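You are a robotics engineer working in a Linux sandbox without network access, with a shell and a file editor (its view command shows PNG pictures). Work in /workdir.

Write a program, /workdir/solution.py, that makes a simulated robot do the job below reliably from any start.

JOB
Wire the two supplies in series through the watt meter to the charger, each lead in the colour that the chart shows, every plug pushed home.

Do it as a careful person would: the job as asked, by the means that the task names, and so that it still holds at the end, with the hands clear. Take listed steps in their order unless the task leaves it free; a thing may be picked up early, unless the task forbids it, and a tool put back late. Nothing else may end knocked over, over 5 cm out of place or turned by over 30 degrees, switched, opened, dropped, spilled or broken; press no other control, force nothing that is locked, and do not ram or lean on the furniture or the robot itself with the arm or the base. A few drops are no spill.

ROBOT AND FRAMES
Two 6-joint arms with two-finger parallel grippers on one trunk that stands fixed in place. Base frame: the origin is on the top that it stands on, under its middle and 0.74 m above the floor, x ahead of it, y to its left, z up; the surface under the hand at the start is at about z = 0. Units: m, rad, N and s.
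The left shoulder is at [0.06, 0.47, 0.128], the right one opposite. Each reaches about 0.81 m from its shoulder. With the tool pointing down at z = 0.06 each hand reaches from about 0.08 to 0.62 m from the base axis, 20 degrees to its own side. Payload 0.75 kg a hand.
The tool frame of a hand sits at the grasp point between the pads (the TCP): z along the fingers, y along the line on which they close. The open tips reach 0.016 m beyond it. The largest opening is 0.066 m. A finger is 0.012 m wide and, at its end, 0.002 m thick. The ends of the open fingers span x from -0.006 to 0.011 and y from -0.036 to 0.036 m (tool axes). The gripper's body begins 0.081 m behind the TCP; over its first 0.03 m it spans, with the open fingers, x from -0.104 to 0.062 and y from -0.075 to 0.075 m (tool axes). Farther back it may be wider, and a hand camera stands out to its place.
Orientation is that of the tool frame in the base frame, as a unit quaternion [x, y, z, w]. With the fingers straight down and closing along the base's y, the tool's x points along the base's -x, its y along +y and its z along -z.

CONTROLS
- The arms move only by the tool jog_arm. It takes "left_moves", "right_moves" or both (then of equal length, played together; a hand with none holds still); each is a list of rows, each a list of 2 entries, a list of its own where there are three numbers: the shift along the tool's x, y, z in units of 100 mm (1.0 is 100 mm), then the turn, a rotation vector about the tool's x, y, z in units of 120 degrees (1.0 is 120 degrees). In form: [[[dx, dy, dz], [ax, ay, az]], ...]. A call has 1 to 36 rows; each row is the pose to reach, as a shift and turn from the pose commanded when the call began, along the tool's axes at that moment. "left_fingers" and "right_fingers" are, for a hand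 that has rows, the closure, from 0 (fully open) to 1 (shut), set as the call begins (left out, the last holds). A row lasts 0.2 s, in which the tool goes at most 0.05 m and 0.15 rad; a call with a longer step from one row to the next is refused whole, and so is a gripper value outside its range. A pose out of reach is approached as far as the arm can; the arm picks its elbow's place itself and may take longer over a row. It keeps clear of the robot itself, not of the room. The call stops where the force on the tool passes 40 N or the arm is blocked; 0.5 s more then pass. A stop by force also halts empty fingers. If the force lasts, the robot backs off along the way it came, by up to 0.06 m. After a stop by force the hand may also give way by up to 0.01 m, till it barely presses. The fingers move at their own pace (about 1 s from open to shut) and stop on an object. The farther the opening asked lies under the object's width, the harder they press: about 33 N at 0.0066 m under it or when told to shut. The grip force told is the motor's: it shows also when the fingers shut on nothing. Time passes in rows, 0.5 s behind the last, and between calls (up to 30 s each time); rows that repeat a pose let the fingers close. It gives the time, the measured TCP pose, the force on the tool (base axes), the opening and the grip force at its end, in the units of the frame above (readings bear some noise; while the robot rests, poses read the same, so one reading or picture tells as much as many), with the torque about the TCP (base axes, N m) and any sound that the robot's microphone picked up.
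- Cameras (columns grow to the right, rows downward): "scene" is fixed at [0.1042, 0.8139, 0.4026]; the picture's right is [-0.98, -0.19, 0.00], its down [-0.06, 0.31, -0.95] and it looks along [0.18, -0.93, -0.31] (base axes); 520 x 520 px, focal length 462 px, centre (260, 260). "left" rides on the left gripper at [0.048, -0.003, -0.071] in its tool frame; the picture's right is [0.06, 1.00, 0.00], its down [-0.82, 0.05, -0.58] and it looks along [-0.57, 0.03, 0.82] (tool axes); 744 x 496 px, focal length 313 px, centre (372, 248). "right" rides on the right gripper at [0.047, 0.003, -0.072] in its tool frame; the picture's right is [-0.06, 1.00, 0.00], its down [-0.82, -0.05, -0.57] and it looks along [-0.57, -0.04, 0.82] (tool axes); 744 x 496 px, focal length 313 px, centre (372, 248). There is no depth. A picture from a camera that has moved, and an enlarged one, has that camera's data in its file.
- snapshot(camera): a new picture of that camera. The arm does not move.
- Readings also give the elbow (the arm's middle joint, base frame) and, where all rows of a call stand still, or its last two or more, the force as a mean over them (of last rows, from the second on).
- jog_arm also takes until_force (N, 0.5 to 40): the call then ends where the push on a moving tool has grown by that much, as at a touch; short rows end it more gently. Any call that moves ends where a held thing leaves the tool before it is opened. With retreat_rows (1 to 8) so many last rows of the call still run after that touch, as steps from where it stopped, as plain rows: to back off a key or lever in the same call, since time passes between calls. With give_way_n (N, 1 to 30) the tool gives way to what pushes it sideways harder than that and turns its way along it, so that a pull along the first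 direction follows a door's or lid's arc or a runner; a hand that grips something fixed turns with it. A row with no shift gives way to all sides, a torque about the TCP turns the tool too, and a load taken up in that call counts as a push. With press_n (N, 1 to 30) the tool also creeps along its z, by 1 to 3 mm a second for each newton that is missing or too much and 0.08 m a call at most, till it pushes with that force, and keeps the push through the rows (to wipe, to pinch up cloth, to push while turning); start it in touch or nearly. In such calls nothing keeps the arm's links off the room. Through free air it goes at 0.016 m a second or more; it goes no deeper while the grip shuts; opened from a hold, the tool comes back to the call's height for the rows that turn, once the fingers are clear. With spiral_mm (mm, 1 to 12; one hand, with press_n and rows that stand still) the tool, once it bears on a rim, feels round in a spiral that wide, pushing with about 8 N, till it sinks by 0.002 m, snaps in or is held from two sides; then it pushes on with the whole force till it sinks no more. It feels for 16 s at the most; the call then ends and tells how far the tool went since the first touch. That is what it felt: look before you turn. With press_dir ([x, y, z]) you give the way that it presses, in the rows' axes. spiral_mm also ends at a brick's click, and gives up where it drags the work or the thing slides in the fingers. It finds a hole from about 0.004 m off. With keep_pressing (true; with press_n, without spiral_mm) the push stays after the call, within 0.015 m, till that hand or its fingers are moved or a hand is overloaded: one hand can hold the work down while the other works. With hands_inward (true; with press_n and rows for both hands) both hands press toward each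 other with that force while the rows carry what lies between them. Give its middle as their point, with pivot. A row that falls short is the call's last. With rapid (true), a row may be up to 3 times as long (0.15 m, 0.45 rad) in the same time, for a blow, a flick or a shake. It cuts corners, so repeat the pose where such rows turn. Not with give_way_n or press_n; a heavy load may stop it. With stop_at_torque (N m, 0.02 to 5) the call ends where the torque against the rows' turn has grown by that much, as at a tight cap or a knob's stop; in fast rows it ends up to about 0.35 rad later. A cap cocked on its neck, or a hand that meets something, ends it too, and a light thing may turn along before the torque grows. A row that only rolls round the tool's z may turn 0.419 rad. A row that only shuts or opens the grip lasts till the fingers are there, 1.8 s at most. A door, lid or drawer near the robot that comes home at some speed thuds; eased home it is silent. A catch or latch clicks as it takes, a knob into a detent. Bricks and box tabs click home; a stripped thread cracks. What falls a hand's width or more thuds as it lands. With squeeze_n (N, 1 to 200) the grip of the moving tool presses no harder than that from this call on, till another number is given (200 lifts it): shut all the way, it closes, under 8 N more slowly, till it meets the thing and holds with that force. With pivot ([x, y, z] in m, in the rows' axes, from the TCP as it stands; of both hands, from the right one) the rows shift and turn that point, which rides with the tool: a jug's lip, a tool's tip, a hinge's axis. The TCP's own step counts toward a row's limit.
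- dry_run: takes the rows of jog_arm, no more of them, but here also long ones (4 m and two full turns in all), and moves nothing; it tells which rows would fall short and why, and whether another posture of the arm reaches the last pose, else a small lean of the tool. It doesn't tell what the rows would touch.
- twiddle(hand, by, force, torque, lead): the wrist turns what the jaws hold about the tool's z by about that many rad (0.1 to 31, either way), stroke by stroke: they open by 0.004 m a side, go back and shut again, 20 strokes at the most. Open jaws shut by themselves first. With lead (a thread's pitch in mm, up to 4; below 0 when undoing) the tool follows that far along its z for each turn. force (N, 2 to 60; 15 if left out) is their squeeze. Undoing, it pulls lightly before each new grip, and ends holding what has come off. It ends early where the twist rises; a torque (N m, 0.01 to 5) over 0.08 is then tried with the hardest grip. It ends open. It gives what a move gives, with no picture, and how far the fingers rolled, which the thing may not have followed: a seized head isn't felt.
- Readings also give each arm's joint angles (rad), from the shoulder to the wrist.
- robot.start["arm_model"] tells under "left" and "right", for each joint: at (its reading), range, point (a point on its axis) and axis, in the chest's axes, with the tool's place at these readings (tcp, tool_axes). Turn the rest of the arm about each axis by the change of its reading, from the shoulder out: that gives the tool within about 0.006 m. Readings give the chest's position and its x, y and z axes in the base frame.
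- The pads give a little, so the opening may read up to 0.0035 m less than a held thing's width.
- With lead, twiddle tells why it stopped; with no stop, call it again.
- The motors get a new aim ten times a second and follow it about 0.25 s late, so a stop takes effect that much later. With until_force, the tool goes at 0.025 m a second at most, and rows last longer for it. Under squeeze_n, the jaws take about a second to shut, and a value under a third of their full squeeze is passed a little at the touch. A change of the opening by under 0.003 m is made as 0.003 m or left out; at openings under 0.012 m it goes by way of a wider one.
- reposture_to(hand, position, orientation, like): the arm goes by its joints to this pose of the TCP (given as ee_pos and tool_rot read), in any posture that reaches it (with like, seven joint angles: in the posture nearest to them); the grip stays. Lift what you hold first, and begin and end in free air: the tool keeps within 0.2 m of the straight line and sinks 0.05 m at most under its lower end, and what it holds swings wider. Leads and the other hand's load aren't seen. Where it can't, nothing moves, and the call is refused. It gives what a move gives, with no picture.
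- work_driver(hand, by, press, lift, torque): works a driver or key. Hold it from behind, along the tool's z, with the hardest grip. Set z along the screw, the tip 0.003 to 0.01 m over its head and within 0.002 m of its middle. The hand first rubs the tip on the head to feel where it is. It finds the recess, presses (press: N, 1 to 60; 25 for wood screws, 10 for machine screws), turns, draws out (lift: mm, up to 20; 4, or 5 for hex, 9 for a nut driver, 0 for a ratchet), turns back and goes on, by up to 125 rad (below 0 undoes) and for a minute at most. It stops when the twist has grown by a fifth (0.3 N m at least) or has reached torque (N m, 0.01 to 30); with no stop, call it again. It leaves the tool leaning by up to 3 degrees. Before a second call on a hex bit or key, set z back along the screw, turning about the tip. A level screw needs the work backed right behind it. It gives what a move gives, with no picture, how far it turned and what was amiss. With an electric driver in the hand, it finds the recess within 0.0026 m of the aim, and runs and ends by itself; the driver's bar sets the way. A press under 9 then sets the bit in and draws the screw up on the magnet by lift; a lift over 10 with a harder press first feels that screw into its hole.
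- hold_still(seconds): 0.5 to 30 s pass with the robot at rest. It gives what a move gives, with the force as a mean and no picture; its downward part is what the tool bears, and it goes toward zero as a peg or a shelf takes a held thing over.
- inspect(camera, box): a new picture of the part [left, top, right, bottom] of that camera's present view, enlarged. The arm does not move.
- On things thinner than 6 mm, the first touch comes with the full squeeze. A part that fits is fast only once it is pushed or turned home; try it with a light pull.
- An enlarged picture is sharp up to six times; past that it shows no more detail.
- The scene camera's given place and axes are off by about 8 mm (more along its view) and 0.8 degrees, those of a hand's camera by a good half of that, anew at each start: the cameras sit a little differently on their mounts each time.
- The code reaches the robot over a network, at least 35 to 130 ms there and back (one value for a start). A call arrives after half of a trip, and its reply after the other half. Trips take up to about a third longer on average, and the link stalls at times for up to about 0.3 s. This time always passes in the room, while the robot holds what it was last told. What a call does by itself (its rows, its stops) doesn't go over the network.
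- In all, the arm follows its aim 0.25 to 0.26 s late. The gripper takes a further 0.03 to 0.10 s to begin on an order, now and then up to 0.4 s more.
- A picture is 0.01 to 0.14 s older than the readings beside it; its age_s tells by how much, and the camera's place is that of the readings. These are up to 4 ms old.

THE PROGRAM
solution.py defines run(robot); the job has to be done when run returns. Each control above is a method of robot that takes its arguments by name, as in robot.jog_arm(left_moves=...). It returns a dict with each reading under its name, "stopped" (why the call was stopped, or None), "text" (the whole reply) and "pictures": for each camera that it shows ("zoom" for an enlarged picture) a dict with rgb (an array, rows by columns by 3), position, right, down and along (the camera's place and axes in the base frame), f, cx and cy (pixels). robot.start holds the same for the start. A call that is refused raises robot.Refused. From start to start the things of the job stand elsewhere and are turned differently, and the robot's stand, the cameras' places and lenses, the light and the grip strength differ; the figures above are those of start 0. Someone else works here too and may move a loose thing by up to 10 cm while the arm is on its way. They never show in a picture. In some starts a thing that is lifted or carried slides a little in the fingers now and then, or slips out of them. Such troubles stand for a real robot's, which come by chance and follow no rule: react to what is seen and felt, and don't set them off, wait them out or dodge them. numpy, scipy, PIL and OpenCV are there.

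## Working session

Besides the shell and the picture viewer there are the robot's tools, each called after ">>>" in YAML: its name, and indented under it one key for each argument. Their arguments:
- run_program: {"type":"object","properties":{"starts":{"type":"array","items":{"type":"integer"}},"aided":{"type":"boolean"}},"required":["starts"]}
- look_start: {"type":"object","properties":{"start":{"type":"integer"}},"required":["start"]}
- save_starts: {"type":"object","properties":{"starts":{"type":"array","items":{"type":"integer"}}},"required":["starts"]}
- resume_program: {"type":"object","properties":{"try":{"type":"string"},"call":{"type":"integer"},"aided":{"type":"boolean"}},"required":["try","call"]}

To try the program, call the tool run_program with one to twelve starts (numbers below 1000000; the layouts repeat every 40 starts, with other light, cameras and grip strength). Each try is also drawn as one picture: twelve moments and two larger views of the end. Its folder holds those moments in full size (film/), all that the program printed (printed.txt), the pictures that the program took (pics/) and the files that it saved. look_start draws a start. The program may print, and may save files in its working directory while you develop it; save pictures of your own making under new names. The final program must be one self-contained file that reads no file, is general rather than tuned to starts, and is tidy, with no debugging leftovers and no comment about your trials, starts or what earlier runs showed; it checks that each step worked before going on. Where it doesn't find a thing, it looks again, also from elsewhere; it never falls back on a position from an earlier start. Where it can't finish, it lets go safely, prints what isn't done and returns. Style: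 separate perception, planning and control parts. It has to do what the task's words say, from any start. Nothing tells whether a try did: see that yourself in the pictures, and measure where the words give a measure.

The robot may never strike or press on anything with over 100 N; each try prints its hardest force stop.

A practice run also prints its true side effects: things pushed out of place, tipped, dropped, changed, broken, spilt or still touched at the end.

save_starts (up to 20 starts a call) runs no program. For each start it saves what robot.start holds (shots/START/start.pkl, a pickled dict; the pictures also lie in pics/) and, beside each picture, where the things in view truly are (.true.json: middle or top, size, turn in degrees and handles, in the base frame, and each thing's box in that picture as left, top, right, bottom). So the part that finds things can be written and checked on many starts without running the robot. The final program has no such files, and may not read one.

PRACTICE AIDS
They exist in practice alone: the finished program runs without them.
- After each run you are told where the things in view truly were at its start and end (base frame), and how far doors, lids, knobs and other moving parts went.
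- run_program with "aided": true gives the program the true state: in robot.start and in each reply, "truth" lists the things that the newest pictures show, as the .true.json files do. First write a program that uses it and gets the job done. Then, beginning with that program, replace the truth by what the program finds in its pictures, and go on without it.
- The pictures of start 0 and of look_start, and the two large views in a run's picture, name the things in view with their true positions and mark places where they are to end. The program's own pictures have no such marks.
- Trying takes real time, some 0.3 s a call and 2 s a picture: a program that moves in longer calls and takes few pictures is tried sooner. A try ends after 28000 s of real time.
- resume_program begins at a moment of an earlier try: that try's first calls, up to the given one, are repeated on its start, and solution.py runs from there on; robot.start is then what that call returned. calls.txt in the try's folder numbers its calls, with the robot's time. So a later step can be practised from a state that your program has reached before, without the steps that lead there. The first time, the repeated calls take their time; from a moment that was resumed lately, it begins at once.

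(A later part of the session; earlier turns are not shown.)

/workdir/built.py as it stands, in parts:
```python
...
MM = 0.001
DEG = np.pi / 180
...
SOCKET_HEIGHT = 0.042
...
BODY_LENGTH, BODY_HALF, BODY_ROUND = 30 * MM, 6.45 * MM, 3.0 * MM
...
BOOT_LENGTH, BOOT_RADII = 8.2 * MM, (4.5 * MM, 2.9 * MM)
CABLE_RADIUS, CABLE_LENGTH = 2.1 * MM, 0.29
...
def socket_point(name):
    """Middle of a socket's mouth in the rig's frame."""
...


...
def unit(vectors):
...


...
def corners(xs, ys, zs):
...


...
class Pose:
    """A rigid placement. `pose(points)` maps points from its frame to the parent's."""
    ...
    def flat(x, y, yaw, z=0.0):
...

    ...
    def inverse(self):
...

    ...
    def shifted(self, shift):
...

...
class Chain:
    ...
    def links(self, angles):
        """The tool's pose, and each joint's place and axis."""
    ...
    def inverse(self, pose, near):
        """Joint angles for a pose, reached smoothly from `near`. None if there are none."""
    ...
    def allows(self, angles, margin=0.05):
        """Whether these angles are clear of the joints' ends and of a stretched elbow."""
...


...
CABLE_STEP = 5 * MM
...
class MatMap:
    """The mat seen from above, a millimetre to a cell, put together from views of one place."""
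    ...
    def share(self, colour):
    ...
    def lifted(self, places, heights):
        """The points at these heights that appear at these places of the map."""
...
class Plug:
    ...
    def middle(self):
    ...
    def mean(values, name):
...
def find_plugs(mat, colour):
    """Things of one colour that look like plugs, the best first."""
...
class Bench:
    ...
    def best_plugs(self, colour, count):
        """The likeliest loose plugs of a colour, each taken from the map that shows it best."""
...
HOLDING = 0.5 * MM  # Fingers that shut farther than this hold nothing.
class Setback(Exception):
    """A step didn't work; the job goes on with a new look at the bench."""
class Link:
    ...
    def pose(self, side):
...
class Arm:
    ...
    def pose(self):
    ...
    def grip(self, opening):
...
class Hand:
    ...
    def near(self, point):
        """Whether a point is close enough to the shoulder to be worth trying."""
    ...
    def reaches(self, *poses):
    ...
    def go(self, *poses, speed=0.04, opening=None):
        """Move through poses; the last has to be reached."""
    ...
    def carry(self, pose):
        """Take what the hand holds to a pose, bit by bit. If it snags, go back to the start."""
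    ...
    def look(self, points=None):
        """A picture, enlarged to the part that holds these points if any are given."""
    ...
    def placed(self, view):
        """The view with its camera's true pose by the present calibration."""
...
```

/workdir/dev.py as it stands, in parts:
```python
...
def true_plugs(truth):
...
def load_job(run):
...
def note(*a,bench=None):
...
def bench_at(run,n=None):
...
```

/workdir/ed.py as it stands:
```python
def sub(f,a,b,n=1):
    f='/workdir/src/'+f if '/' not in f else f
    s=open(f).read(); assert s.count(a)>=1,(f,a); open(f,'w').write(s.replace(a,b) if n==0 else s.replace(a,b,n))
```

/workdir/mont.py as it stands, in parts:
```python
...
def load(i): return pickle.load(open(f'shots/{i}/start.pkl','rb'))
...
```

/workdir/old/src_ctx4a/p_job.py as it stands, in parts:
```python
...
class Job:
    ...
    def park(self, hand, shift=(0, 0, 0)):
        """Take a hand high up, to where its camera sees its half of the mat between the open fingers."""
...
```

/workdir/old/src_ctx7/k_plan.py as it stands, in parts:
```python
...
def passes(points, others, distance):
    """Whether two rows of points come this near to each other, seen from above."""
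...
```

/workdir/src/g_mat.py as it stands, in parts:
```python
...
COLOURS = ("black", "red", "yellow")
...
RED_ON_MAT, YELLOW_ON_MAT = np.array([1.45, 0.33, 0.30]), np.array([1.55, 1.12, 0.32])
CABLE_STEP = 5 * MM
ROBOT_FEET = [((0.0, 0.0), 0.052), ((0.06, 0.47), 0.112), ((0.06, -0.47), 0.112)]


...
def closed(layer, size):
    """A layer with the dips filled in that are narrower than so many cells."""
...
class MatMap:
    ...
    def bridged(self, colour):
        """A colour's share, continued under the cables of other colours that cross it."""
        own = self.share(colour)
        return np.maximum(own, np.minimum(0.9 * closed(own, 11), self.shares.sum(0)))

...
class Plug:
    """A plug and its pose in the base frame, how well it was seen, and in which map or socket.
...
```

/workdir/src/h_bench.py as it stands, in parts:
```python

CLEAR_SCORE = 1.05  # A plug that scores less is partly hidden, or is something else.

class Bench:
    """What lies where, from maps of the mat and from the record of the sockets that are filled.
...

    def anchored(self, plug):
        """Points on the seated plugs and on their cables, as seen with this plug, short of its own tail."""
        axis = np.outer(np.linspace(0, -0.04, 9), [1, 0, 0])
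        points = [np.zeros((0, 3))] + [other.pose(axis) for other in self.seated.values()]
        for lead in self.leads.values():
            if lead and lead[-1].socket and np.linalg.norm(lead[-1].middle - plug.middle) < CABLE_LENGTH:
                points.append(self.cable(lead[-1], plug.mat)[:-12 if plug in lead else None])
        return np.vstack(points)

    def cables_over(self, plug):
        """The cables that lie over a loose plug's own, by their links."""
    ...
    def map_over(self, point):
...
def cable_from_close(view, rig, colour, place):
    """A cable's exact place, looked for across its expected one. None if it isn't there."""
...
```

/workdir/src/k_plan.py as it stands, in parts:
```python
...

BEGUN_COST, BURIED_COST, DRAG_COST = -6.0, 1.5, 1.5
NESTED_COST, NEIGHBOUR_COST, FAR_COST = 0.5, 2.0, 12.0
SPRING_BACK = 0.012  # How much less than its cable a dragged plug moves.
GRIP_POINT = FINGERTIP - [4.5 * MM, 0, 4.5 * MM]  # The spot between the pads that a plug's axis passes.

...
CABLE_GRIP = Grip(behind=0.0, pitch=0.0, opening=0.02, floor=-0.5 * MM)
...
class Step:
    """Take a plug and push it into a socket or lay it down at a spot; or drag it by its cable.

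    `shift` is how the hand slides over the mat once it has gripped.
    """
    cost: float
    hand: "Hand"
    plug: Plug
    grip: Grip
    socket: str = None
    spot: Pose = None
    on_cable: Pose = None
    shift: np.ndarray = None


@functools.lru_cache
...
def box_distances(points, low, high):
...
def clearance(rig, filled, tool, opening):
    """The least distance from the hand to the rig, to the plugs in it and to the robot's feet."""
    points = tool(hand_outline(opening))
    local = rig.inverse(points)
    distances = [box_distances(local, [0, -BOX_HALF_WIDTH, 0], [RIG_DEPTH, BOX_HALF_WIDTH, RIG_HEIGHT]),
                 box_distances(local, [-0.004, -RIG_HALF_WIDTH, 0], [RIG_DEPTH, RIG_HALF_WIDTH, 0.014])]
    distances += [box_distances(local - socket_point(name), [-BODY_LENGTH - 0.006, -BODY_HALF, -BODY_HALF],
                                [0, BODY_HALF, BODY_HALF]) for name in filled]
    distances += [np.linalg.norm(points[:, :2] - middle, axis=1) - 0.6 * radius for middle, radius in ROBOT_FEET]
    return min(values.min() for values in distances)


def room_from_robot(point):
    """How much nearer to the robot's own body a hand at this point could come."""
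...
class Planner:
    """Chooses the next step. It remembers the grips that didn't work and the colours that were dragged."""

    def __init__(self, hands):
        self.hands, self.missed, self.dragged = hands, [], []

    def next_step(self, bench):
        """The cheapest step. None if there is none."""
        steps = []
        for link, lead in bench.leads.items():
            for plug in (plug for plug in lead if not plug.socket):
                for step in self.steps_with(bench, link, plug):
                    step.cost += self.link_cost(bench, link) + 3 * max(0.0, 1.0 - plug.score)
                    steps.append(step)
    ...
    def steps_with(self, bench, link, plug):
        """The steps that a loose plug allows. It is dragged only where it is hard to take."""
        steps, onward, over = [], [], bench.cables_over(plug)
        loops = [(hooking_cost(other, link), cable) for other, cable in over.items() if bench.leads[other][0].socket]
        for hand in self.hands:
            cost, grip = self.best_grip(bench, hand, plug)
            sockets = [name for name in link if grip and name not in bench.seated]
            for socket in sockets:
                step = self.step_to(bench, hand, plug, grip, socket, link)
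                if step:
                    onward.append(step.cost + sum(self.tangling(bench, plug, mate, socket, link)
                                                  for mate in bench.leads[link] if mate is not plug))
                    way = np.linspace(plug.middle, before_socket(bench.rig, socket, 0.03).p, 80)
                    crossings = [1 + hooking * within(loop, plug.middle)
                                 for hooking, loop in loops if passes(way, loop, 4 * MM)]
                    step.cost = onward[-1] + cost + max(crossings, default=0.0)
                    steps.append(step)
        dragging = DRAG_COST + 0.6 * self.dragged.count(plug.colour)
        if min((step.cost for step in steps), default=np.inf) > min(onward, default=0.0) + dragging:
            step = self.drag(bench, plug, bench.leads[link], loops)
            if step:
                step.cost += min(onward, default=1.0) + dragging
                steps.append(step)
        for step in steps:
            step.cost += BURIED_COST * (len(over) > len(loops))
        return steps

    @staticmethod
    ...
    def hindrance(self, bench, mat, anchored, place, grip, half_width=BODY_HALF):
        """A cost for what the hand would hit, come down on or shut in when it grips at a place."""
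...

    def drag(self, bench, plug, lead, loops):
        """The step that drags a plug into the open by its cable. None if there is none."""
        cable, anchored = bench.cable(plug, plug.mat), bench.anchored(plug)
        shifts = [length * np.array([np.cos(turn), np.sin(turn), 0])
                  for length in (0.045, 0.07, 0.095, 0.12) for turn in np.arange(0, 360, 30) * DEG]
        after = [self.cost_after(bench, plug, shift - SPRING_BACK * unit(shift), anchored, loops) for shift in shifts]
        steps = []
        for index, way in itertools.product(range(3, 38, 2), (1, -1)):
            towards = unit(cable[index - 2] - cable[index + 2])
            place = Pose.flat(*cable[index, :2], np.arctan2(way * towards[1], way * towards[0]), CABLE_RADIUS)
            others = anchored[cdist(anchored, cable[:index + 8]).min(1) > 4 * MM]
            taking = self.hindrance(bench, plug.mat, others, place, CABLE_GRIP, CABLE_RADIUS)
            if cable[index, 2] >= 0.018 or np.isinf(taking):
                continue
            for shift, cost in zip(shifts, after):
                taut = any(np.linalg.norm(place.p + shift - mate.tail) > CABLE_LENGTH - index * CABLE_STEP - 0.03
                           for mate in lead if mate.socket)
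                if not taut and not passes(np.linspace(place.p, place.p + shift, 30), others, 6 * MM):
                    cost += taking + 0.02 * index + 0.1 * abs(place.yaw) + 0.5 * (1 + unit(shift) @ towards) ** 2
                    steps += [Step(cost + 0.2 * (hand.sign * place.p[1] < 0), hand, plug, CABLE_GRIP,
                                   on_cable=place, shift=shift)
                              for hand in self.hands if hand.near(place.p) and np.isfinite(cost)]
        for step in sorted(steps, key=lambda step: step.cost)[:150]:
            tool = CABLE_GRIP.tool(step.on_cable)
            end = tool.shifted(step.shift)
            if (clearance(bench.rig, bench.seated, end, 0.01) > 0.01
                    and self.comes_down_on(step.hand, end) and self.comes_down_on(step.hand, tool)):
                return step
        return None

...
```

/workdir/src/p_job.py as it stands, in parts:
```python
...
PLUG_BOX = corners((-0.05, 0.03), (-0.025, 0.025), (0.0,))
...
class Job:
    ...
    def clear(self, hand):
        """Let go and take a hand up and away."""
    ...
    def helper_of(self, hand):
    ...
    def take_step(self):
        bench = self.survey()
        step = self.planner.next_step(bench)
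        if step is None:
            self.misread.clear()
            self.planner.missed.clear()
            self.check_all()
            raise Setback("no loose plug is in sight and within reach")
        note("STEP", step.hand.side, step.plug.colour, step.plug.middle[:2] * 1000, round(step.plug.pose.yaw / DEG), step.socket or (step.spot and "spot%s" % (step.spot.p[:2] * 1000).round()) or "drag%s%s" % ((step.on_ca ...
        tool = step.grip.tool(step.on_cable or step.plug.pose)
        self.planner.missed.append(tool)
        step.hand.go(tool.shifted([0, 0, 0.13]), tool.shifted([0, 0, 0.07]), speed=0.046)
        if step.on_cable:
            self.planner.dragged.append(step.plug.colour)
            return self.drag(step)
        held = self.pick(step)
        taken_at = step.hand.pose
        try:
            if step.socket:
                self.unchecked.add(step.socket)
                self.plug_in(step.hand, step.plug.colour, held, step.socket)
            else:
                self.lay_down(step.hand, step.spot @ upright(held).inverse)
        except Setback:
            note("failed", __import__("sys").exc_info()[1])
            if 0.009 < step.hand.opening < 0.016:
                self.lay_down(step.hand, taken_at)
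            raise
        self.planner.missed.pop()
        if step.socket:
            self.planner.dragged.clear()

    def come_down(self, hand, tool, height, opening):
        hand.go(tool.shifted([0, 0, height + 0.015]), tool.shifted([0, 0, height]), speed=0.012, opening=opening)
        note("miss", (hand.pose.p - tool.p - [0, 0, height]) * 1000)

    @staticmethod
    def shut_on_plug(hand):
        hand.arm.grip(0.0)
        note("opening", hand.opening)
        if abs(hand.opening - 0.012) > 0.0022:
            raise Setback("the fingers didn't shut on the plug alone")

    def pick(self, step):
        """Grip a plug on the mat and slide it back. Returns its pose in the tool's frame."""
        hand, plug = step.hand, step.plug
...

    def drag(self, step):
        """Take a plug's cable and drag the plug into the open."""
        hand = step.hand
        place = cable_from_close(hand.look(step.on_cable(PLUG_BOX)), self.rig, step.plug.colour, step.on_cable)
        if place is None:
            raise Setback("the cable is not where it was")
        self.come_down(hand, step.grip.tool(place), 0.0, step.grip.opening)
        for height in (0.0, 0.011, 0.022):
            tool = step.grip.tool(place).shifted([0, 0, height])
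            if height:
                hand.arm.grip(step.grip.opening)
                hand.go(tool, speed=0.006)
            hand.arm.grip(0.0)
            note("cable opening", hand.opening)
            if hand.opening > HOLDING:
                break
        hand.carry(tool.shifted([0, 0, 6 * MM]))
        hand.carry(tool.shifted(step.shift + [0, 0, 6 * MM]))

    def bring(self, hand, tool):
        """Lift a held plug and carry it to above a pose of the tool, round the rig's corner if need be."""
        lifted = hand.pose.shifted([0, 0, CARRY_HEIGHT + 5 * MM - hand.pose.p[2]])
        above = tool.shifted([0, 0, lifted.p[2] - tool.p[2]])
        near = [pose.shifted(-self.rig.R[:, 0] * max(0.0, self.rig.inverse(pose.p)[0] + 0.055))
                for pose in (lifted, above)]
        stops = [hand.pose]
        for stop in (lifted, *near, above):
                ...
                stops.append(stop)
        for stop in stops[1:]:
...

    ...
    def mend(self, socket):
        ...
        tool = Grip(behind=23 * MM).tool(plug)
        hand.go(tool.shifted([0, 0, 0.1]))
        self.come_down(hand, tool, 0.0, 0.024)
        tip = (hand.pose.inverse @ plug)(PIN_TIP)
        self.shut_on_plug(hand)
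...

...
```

View /workdir/tmp/b.png

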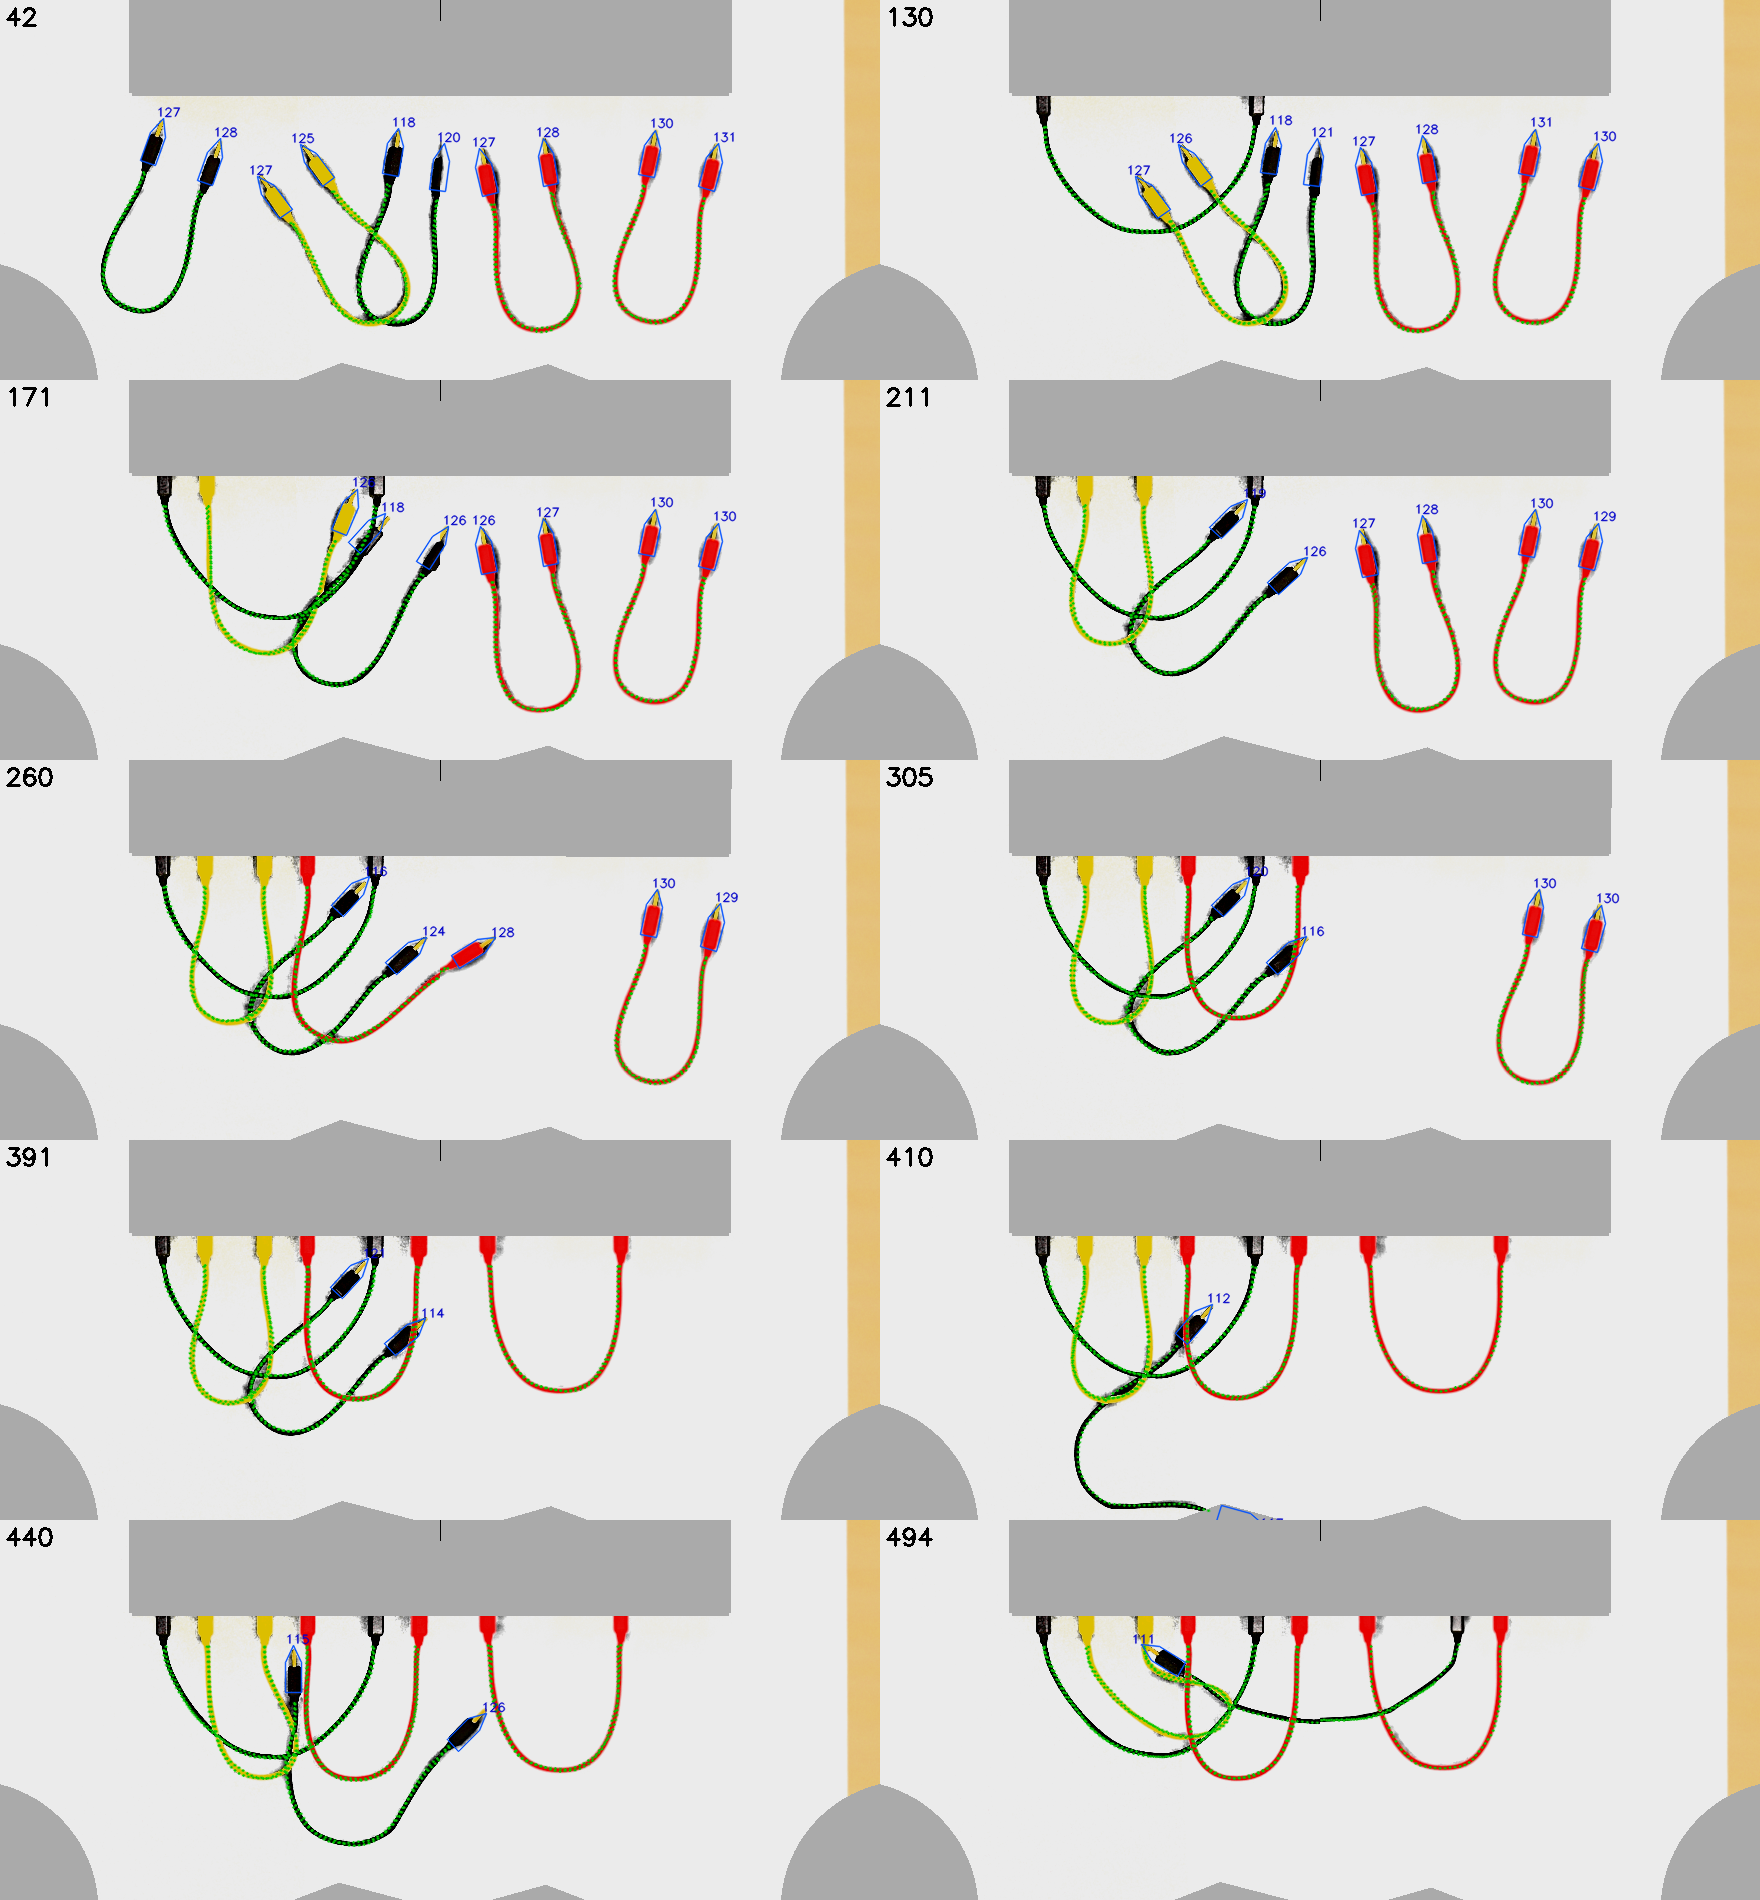

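View /workdir/tmp/a.png

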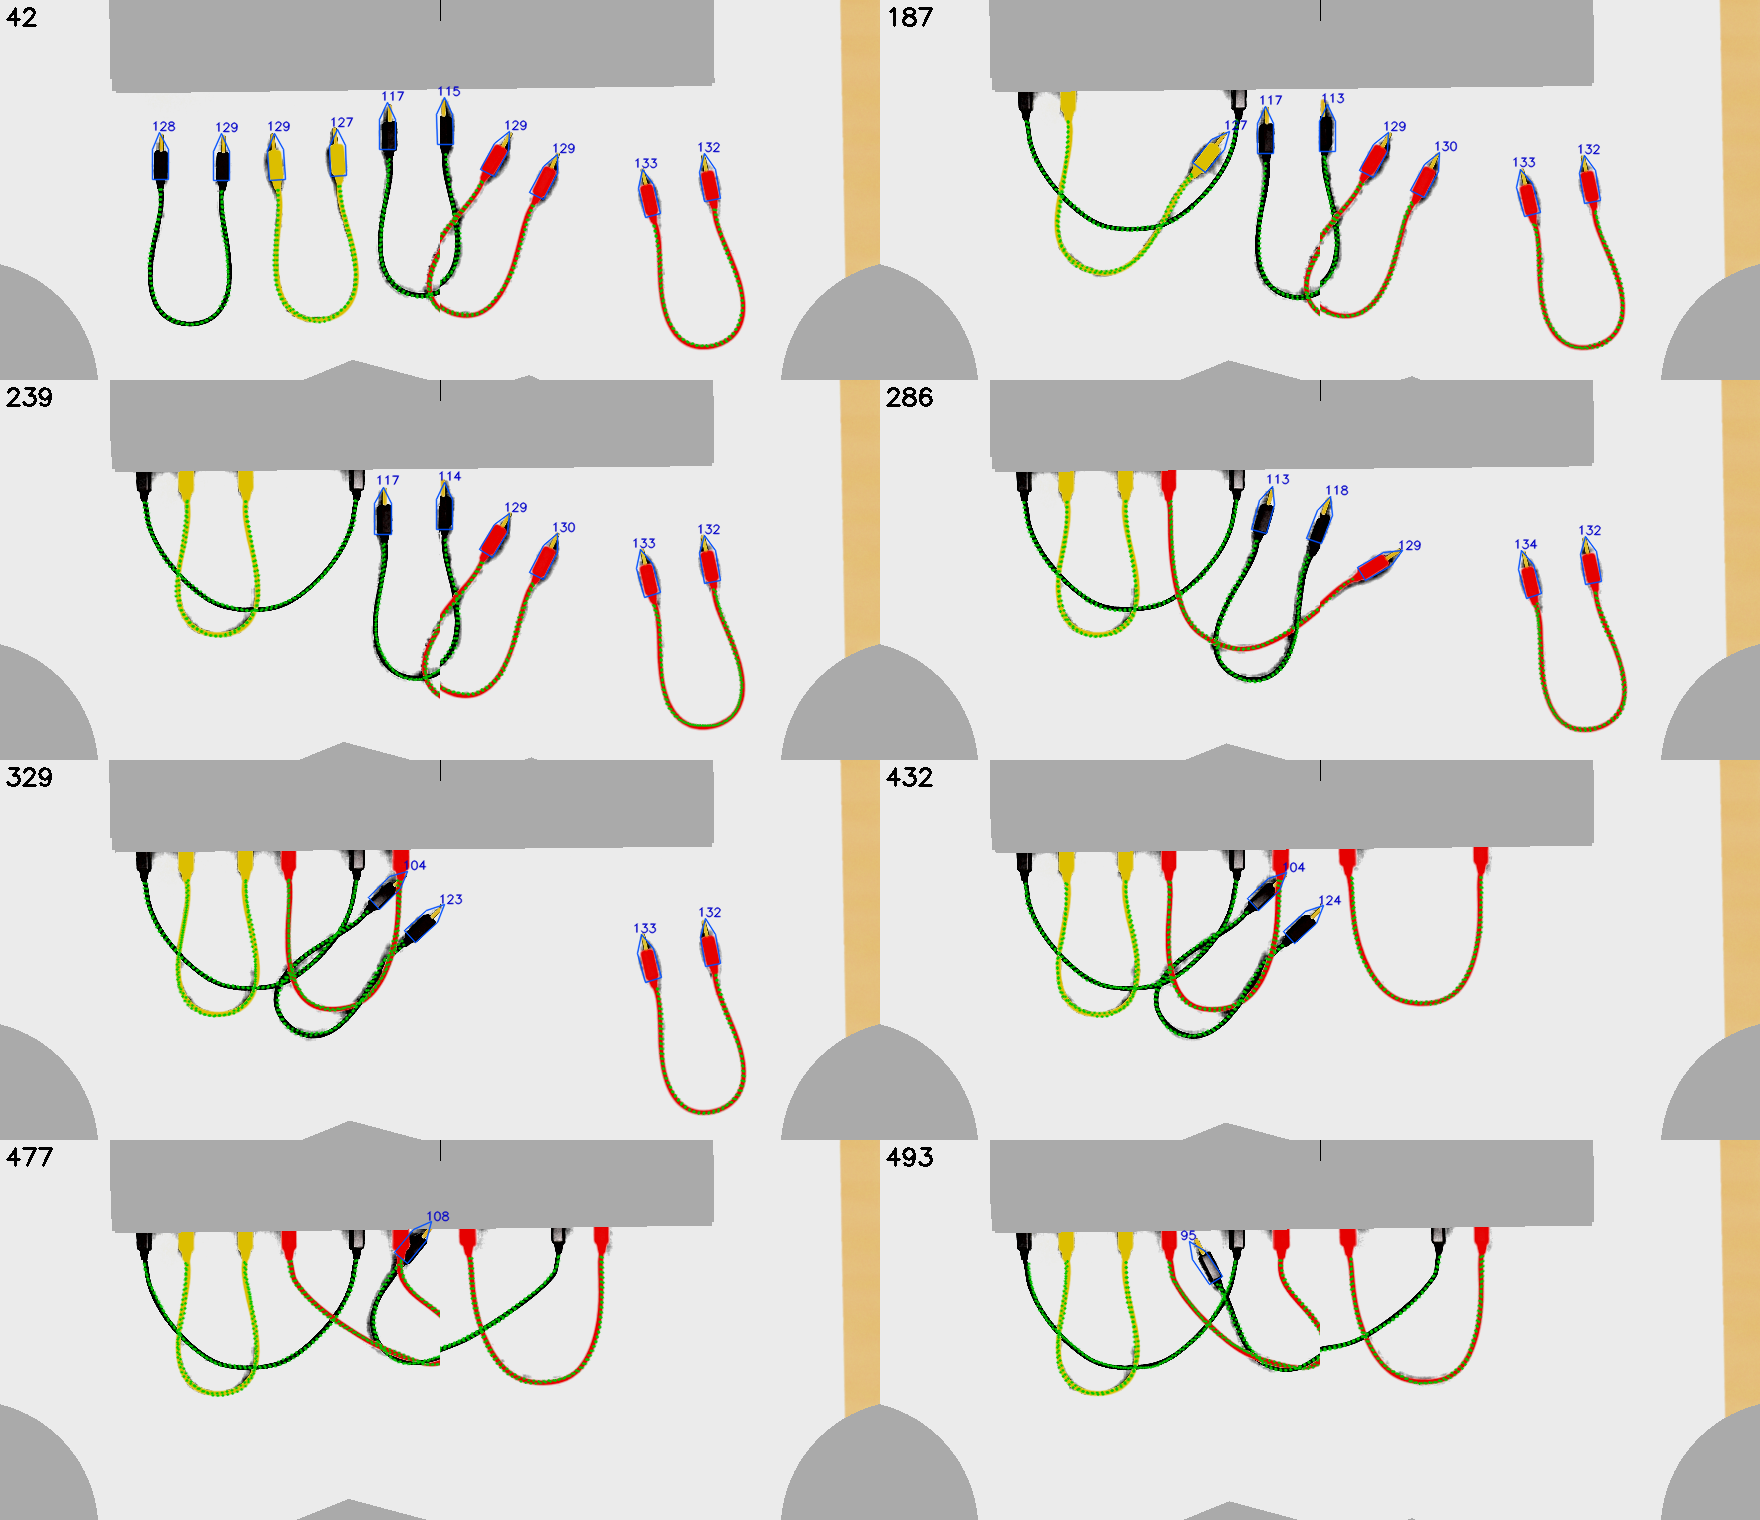

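```bash
cd /workdir && cat runs/03*/notes.txt | grep "cable opening" | awk '{printf "%.0f\n",$4*1000}' | sort -n | uniq -c | tr '\n' ';'; cp -r src old/src_run035 && cat > tmp/x.py <<'EOF'
from ed import sub
# --- descent clearance
sub('k_plan.py','''    """The least distance from the hand to the rig, to the plugs in it and to the robot's feet."""''','''    """The least distance from the hand to the rig, to the plugs in it and to the robot's feet.

    The hand comes from above, so the room under a plug counts as taken.
    """''')
sub('k_plan.py','''    distances += [box_distances(local - socket_point(name), [-BODY_LENGTH - 0.006, -BODY_HALF, -BODY_HALF],
                                [0, BODY_HALF, BODY_HALF]) for name in filled]''','''    distances += [box_distances(local - socket_point(name), [-BODY_LENGTH - BOOT_LENGTH, -BODY_HALF, -SOCKET_HEIGHT],
                                [0, BODY_HALF, BODY_HALF]) for name in filled]''')
sub('p_job.py','''    def come_down(self, hand, tool, height, opening):
''','''    def come_down(self, hand, tool, height, opening):
        if clearance(self.rig, self.filled, tool, opening) == 0:
            raise Setback("there is no room for the fingers")
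''')
sub('p_job.py','''        hand.go(tool.shifted([0, 0, 0.1]))
        self.come_down(hand, tool, 0.0, 0.024)
''','''        hand.go(tool.shifted([0, 0, 0.1]))
        hand.go(tool.shifted([0, 0, 0.015]), tool, speed=0.012, opening=0.024)
''')
# --- lifting a lead clear
sub('k_plan.py','''BEGUN_COST, BURIED_COST, DRAG_COST = -6.0, 1.5, 1.5''','''BEGUN_COST, BURIED_COST, DRAG_COST, LIFT_COST = -6.0, 8.0, 1.5, 1.0''')
sub('k_plan.py','''GRIP_POINT =''','''LAYING_LENGTH = 0.16  # How far the hand draws back while it lowers a hanging lead onto the mat.
GRIP_POINT =''')
sub('k_plan.py','''    """Take a plug and push it into a socket or lay it down at a spot; or drag it by its cable.

    `shift` is how the hand slides over the mat once it has gripped.
    """''','''    """Take a plug and push it into a socket or lay it down at a spot.

    Or take its lead at a place `on_cable` and drag it, or lift it by `lift` and lay it down at a spot.
    `shift` is how the hand slides over the mat once it has gripped.
    """''')
sub('k_plan.py','''    shift: np.ndarray = None
''','''    shift: np.ndarray = None
    lift: float = 0.0
''')
sub('k_plan.py','''    """Chooses the next step. It remembers the grips that didn't work and the colours that were dragged."""

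    def __init__(self, hands):
        self.hands, self.missed, self.dragged = hands, [], []
''','''    """Chooses the next step. It remembers the grips that didn't work and the colours that were dragged or lifted."""

    def __init__(self, hands):
        self.hands, self.missed, self.dragged, self.lifted = hands, [], [], []
''')
sub('k_plan.py','''        """The steps that a loose plug allows. It is dragged only where it is hard to take."""
''','''        """The steps that a loose plug allows. It is dragged only where it is hard to take.

        A lead that lies under a loose one would hook that, so it had better be lifted clear first.
        """
''')
sub('k_plan.py','''        for step in steps:
            step.cost += BURIED_COST * (len(over) > len(loops))
        return steps
''','''        buried = len(over) > len(loops)
        for step in steps:
            step.cost += BURIED_COST * buried
        if over and [mate.socket for mate in bench.leads[link]] == [None, None] and plug is bench.leads[link][0]:
            for step in filter(None, (self.lift_clear(bench, hand, link) for hand in self.hands)):
                step.cost += LIFT_COST + 3 * (not buried) + 6 * self.lifted.count(plug.colour)
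                steps.append(step)
        return steps
''')
sub('k_plan.py','''    def drag(self, bench, plug, lead, loops):''','''    def cable_holds(self, bench, plug, indices):
        """Places to take a plug's cable at, each with its index, its cost and the anchored cables besides."""
        cable, anchored = bench.cable(plug, plug.mat), bench.anchored(plug)
        for index, way in itertools.product(indices, (1, -1)):
            if index + 2 < len(cable) and cable[index, 2] < 0.018:
                along = way * (cable[index - 2] - cable[index + 2])
                place = Pose.flat(*cable[index, :2], np.arctan2(along[1], along[0]), CABLE_RADIUS)
                others = anchored[cdist(anchored, cable[:index + 8]).min(1) > 4 * MM]
                cost = self.hindrance(bench, plug.mat, others, place, CABLE_GRIP, CABLE_RADIUS)
                if np.isfinite(cost):
                    yield place, index, cost + 0.1 * abs(place.yaw), others

    def drag(self, bench, plug, lead, loops):''')
s=open('src/k_plan.py').read()
a=s.index("        for index, way in itertools.product(range(3, 38, 2), (1, -1)):"); b=s.index("            for shift, cost in zip(shifts, after):")
s=s[:a]+'''        for place, index, taking, others in self.cable_holds(bench, plug, range(3, 38, 2)):
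            towards = unit(cable[index - 2] - cable[index + 2])
'''+s[b:]
open('src/k_plan.py','w').write(s)
sub('k_plan.py','''cost += taking + 0.02 * index + 0.1 * abs(place.yaw) + 0.5''','''cost += taking + 0.02 * index + 0.5''')
sub('k_plan.py','''    @staticmethod
    def serves(''','''    def lift_clear(self, bench, hand, link):
        """The step that lifts a loose lead till it hangs free, and lays it down on top. None if there is none."""
        plug = bench.leads[link][0]
        others = np.vstack([bench.lead_points(lead) for other, lead in bench.leads.items() if lead and other != link])
        steps = []
        for place, index, cost, _ in self.cable_holds(bench, plug, range(13, 47, 2)):
            longer_end = CABLE_LENGTH / 2 + abs(index * CABLE_STEP - CABLE_LENGTH / 2)
            cost += 10 * (longer_end - CABLE_LENGTH / 2) + 4 * passes(place.p[None], others, 0.012)
            if hand.near(place.p) and hand.sign * place.p[1] > -0.08:
                steps.append(Step(cost, hand, plug, CABLE_GRIP, on_cable=place, lift=longer_end + 0.09))
        for step in sorted(steps, key=lambda step: step.cost):
            tool = CABLE_GRIP.tool(step.on_cable)
            if hand.reaches(tool, tool.shifted([0, 0, step.lift])):
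                return self.with_spot_for_lead(bench, step, link, others)
        return None

    @staticmethod
    def with_spot_for_lead(bench, step, link, others):
        """Complete a step by the spot where the hand lays a hanging lead down, its plugs towards the panel."""
        rig, hand = bench.rig, step.hand
        turn = Pose.flat(0, 0, np.copysign(np.pi / 2, step.on_cable.yaw))

        def cost(spot):
            plugs = cdist(spot(corners((0.13, 0.16, 0.19), (-0.04, 0.04), (0.0,)))[:, :2], others[:, :2]).min(1)
            cables = spot(corners(np.arange(0.0, 0.13, 0.01), (-0.04, 0.0, 0.04), (0.0,)))
            aside = abs(rig.inverse(spot.p)[1] - np.mean([socket_point(name)[1] for name in link]))
            return (2 * np.clip(1 - plugs / 0.035, 0, 1).mean() + 0.4 * passes(cables, others, 0.01)
                    + passes(spot.p[None], others, 0.02) + 2 * aside)

        spots = [rig @ Pose([x, y, CABLE_RADIUS]) for x in (-0.22, -0.24, -0.26) for y in np.arange(-0.32, 0.33, 0.02)]
        for spot in sorted((spot for spot in spots if hand.sign * spot.p[1] > -0.08), key=cost):
            tool = CABLE_GRIP.tool(spot @ turn)
            above = tool.shifted(LAYING_LENGTH * rig.R[:, 0] + [0, 0, step.lift])
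            if room_from_robot(tool.p) > 0.01 and hand.reaches(tool, above):
                step.spot, step.cost = spot @ turn, step.cost + cost(spot)
                return step
        return None

    @staticmethod
    def serves(''')
sub('h_bench.py','''    def anchored(self, plug):''','''    def lead_points(self, lead):
        """Points on a lead's cable and plugs."""
        cable = self.cable(lead[0], lead[0].mat or self.map_over(lead[0].middle))
        return np.vstack([cable] + [plug.pose(PLUG_AXIS) for plug in lead])

    def anchored(self, plug):''')
sub('h_bench.py','''        axis = np.outer(np.linspace(0, -0.04, 9), [1, 0, 0])
        points = [np.zeros((0, 3))] + [other.pose(axis) for other in self.seated.values()]''','''        points = [np.zeros((0, 3))] + [other.pose(PLUG_AXIS) for other in self.seated.values()]''')
sub('h_bench.py','''CLEAR_SCORE =''','''PLUG_AXIS = np.outer(np.linspace(0, -0.04, 9), [1, 0, 0])
CLEAR_SCORE =''')
# --- control
sub('p_job.py','''        self.planner.missed.append(tool)
        step.hand.go(tool.shifted([0, 0, 0.13]), tool.shifted([0, 0, 0.07]), speed=0.046)
        if step.on_cable:
            self.planner.dragged.append(step.plug.colour)
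            return self.drag(step)
        held = self.pick(step)
''','''        self.planner.missed.append(tool)
        step.hand.go(tool.shifted([0, 0, 0.13]), tool.shifted([0, 0, 0.07]), speed=0.046)
        if step.lift:
            self.lift_clear(step)
        elif step.on_cable:
            self.drag(step)
        else:
            self.move_plug(step)

    def move_plug(self, step):
        """Take a plug to its socket or spot. If that fails, lay it back where it was."""
        held = self.pick(step)
''')
s=open('src/p_job.py').read()
a=s.index("    def drag(self, step):"); b=s.index("    def bring(self, hand, tool):")
s=s[:a]+'''    def take_cable(self, step):
        """Grip a cable, which may lie on the mat or hang above it. Returns the tool's pose."""
        hand = step.hand
        place = cable_from_close(hand.look(step.on_cable(PLUG_BOX)), self.rig, step.plug.colour, step.on_cable)
        if place is None:
            raise Setback("the cable is not where it was")
        self.come_down(hand, step.grip.tool(place), 0.0, step.grip.opening)
        for height in (0.0, 0.011, 0.022, 0.033):
            tool = step.grip.tool(place).shifted([0, 0, height])
            if height:
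                hand.arm.grip(step.grip.opening)
                hand.go(tool, speed=0.006)
            hand.arm.grip(0.0)
            note("cable opening", hand.opening)
            if hand.opening > HOLDING:
                return tool
        raise Setback("the fingers didn't catch the cable")

    def drag(self, step):
        """Take a plug's cable and drag the plug into the open. A drag that fails counts twice."""
        self.planner.dragged += 2 * [step.plug.colour]
        tool = self.take_cable(step)
        step.hand.carry(tool.shifted([0, 0, 6 * MM]))
        step.hand.carry(tool.shifted(step.shift + [0, 0, 6 * MM]))
        self.planner.dragged.pop()

    def lift_clear(self, step):
        """Lift a lead by its cable till it hangs free of the others, and lay it down again."""
        hand, start = step.hand, self.take_cable(step)
        if hand.opening > 2 * CABLE_RADIUS:
            raise Setback("the fingers didn't shut on the cable alone")
        self.planner.lifted.append(step.plug.colour)
        self.lookout.park(self.helper_of(hand), (0, 0.12, 0))
        end, up = step.grip.tool(step.spot), np.array([0, 0, step.lift])
        try:
            hand.carry(start.shifted(up))
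            note("lifted", hand.opening, hand.look().side)
            hand.carry(end.shifted(up + LAYING_LENGTH * self.rig.R[:, 0]))
            hand.go(end.shifted([0, 0, 8 * MM]), speed=0.015)
        except Setback:
            note("failed", __import__("sys").exc_info()[1])
            hand.go(start.shifted([0, 0, 8 * MM]), speed=0.015)
            raise

'''+s[b:]
open('src/p_job.py','w').write(s)
sub('p_job.py','''        if step.socket:
            self.planner.dragged.clear()
''','''        if step.socket:
            self.planner.dragged.clear()
            self.planner.lifted.clear()
''')
sub('p_job.py','''step.socket or (step.spot and "spot%s" % (step.spot.p[:2] * 1000).round()) or''','''step.socket or (step.lift and "lift%s%s%.2f" % ((step.on_cable.p[:2] * 1000).round(), (step.spot.p[:2] * 1000).round(), step.lift)) or (step.spot and "spot%s" % (step.spot.p[:2] * 1000).round()) or''')
EOF
python3 - < tmp/x.py; python3 build.py; cat > tmp/plan.py <<'EOF'
from dev import *
import io,contextlib
def show(st): return '%s %s %s %s cost %.2f'%(st.hand.side,st.plug.colour,(st.plug.middle[:2]*1000).round(),st.socket or (st.lift and 'LIFT %s yaw %d -> %s %.2f'%((st.on_cable.p[:2]*1000).round(),st.on_cable.yaw/DEG,(st.spot.p[:2]*1000).round(),st.lift)) or (st.spot and 'spot') or 'drag %s'%(st.shift[:2]*1000).round(),st.cost)
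for arg in sys.argv[1:]:
    run,ns=arg.split(':'); run=glob.glob('runs/'+run)[0]
    job,vs,L=load_job(run); ST=pickle.load(open(run+'/states.pkl','rb')); H={h.side:h for h in job.hands}
    for n in (map(int,ns.split(',')) if ns!='all' else [int(f[-7:-4]) for f in sorted(glob.glob(run+'/map*.png'))]):
        with contextlib.redirect_stdout(io.StringIO()):
            st=[s for s in ST if s[0]<=n][-1]; job.calibration.state=st[1]
            V=[H[v.side].placed(v) for v in vs if v.n<=st[0]][-4:]
            maps=[MatMap(V[2*k:2*k+2],job.rig,[0.26,h.sign*0.16],[0.25,0.34]) for k,h in enumerate(job.hands)]
            b=Bench(maps,job.rig,job.links,st[3],[]); t=time.time(); step=job.planner.next_step(b); t=time.time()-t
            over={l[0][-6:]:sorted({o[0][-6:] for p in lead if not p.socket for o in b.cables_over(p)}) for l,lead in b.leads.items()}
        print(run[-3:],n,step and show(step),'%.0fs'%t,{k:v for k,v in over.items() if v},flush=True)
    del job,vs,L
EOF
python3 - 035_start241:42,129,183 035_start279:42,130,171,391 035_start276:42,138,239,286,432 < tmp/plan.py
```

```text
     58 0;      9 1;     18 2;     71 3;      1 4;unused []
2403 lines; 0 over 120
241 42 left black [327. 210.] supply 1 - cost 0.06 4s {'ly 1 +': [' out -'], ' out -': ['ly 1 +']}
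241 129 left yellow [228.  23.] LIFT [ 95. 104.] yaw 34 -> [151. 201.] 0.28 cost 1.96 3s {'ly 1 +': [' out -'], ' out -': ['ly 1 +']}
241 183 left red [251. -77.] supply 2 + cost 0.32 3s {'ly 1 +': [' out -']}
279 42 left black [280. 230.] meter in - cost 1.06 4s {'ly 1 +': [' out -'], ' out -': ['ly 1 +']}
279 130 left yellow [278. 120.] LIFT [179.  35.] yaw 34 -> [139. 169.] 0.28 cost 2.00 4s {'ly 1 +': [' out -', 'ly 1 -'], ' out -': ['ly 1 +']}
279 171 left yellow [310.  95.] supply 2 - cost 2.24 4s {'ly 1 +': [' out -', 'ly 1 -'], ' out -': ['ly 1 +', 'ly 1 -']}
279 391 left black [252.  34.] drag [-104.   60.] cost 2.20 4s {' out -': ['ly 1 +', 'ly 1 -', 'ly 2 +']}
276 42 left black [284. 218.] meter in - cost 1.03 4s {'ly 2 +': [' out -'], ' out -': ['ly 2 +']}
276 138 left yellow [284. 166.] supply 1 + cost 0.05 4s {'ly 1 +': ['ly 1 -'], 'ly 2 +': [' out -'], ' out -': ['ly 2 +']}
276 239 right red [289. -54.] LIFT [143.   1.] yaw 51 -> [147. -96.] 0.23 cost 3.48 3s {'ly 2 +': [' out -'], ' out -': ['ly 2 +']}
276 286 left red [265. -53.] meter in + cost 2.13 3s {'ly 2 +': [' out -'], ' out -': ['ly 2 +']}
276 432 right black [285.  15.] charger - cost 0.60 3s {' out -': ['ly 1 -', 'ly 2 +']}
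```

```bash
cd /workdir && cat > tmp/x.py <<'EOF'
from dev import *
import io,contextlib
ims=[]
with contextlib.redirect_stdout(io.StringIO()): job,b=bench_at('runs/035_start241',228)
for m in b.maps:
    c=((np.array([0.255,0.07])-m.origin)/MM).astype(int); s=m.share('black')[c[0]-40:c[0]+40,c[1]-50:c[1]+50][::-1,::-1]
    ims.append(cv2.resize(255-s*255,None,fx=5,fy=5,interpolation=cv2.INTER_NEAREST))
    print([(np.round(p.middle[:2]*1000),round(p.score,2)) for p in find_plugs(m,'black')])
cv2.imwrite('tmp/a.png',np.hstack(ims))
print([(np.round(p.middle[:2]*1000),round(p.score,2)) for p in b.loose if p.colour=='black'],b.sure)
EOF
python3 - < tmp/x.py; grep bench runs/035_start241/notes.txt | head -12
```

```text
[(array([272.,  65.]), 1.2), (array([356., 305.]), 0.97), (array([236., 201.]), 0.95), (array([349.,  95.]), 0.69), (array([260.,  63.]), 0.62), (array([284., 118.]), 0.5), (array([261., -74.]), 0.51), (array([252.,  79.]), 0.58)]
[(array([260.,  60.]), 1.09), (array([354., 128.]), 1.04), (array([ 447., -484.]), 0.95), (array([277.,  73.]), 1.03), (array([ 457., -473.]), 0.93), (array([ 448., -458.]), 0.95), (array([ 379., -482.]), 0.79), (array([ 417., -484.]), 0.66), (array([ 379., -456.]), 0.7), (array([ 366., -468.]), 0.68)]
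[(array([236., 201.]), np.float64(0.88)), (array([272.,  65.]), np.float64(1.16))] True
42 bench True b1.11 b1.17 y1.25 y1.27 r1.29 r1.30 b1.17 b1.20 r1.30 r1.30
87 bench True b1.16 y1.25 y1.27 r1.30 r1.30 b1.18 b1.18 r1.30 r1.30
129 bench True y1.25 y1.27 r1.29 r1.30 b1.17 b1.20 r1.30 r1.31
183 bench True y1.25 r1.29 r1.30 b1.16 b1.18 r1.29 r1.30
228 bench True r1.30 r1.30 b0.88 b1.17 r1.30 r1.31
283 bench True r1.31 b0.83 b1.18 r1.30 r1.31
327 bench True b0.80 b1.07 r1.30 r1.31
374 bench True b0.82 b1.08 r1.29
424 bench True b0.79 b1.08
441 bench True b1.21 b1.23
498 bench True b1.11
523 bench True b1.26[ WARN:0@5.906] global loadsave.cpp:1063 imwrite_ Unsupported depth image for selected encoder is fallbacked to CV_8U.
```

View /workdir/tmp/a.png

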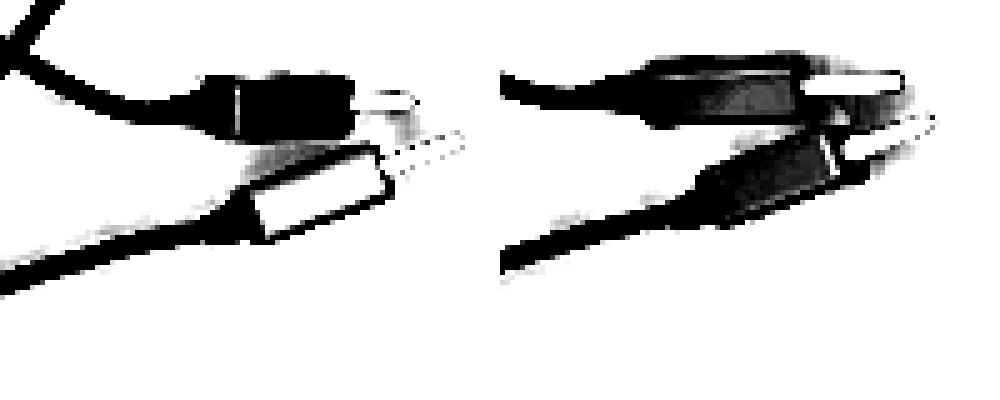

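```bash
cd /workdir && cat > tmp/x.py <<'EOF'
from ed import sub
sub('g_mat.py','''        """A colour's share, continued under the cables of other colours that cross it."""
        own = self.share(colour)
        return np.maximum(own, np.minimum(0.9 * closed(own, 11), self.shares.sum(0)))''','''        """A colour's share, continued under the cables of other colours that cross it, and across glare."""
        own = self.share(colour)
        holes = ndimage.label(own < 0.3)[0]
        glare = (holes > 0) & (np.bincount(holes.ravel())[holes] < GLARE_CELLS)
        glare = ndimage.binary_dilation(glare).astype(np.float32)
        return np.maximum.reduce([own, np.minimum(0.9 * closed(own, 11), self.shares.sum(0)), 0.85 * glare])''')
sub('g_mat.py','''CABLE_STEP = 5 * MM
''','''CABLE_STEP = 5 * MM
GLARE_CELLS = 300  # The size of a plug's top, which can shine as bright as the mat.
''')
EOF
python3 - < tmp/x.py; cat > tmp/evp2.py <<'EOF'
from dev import *
import dev,io,contextlib,collections
tot=collections.Counter()
for run in sys.argv[1:]:
    job,vs,L=load_job(run); ST=pickle.load(open(run+'/states.pkl','rb')); H={h.side:h for h in job.hands}
    for f in sorted(glob.glob(run+'/map*.png')):
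        n=int(f[-7:-4]); st=[s for s in ST if s[0]<=n][-1]; job.calibration.state=st[1]
        V=[H[v.side].placed(v) for v in vs if v.n<=st[0]][-4:]
        if [v.side for v in V]!=['left','left','right','right']: continue
        maps=[MatMap(V[2*k:2*k+2],job.rig,[0.26,h.sign*0.16],[0.25,0.34]) for k,h in enumerate(job.hands)]
        T={(c,tuple(p.p.round(3))):(c,p) for v in V for c,p in true_plugs(v.truth or [])}.values()
        b=Bench.__new__(Bench); b.maps,b.rig,b.misread=maps,job.rig,[]
        b.seated={name:Plug(c,job.rig@Pose(socket_point(name)),1.0,socket=name) for link,c in job.links.items() for name in link if name in st[3]}
        res={}
        for cells in (0,300):
            dev.GLARE_CELLS=cells; bad=[]
            for colour in COLOURS:
                count=(2 if colour=='yellow' else 4)-sum(p.colour==colour for p in b.seated.values())
                with contextlib.redirect_stdout(io.StringIO()): P=b.best_plugs(colour,count)
                for p in P:
                    d,c,t=min(((np.linalg.norm((t([-.015,0,0])-p.middle)[:2]),c,t) for c,t in T if c==p.colour),key=lambda e:e[0],default=(1,0,None))
                    if d>.022: bad.append('FALSE %s %s %.2f'%(p.colour,(p.middle[:2]*1000).round(),p.score))
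                    elif t.R[:,0]@p.pose.R[:,0]<0: bad.append('REV %s %s %.2f'%(p.colour,(p.middle[:2]*1000).round(),p.score))
                bad+=['MISS '+colour]*(count-len(P))
            res[cells]=bad; tot[cells]+=len(bad)
        tot['maps']+=1
        if res[0] or res[300]: print(run[9:],n,res,flush=True)
    del job,vs,L
print(tot)
EOF
timeout 1700 python3 - runs/035_start* runs/034_start247 runs/034_start229 runs/034_start222 < tmp/evp2.py > tmp/o1.txt 2>&1; cat tmp/o1.txt
```

```text
Still running in the background as job /tmp/bash_jobs.1000/9ed0fe1f0166 (pid 10058).
```

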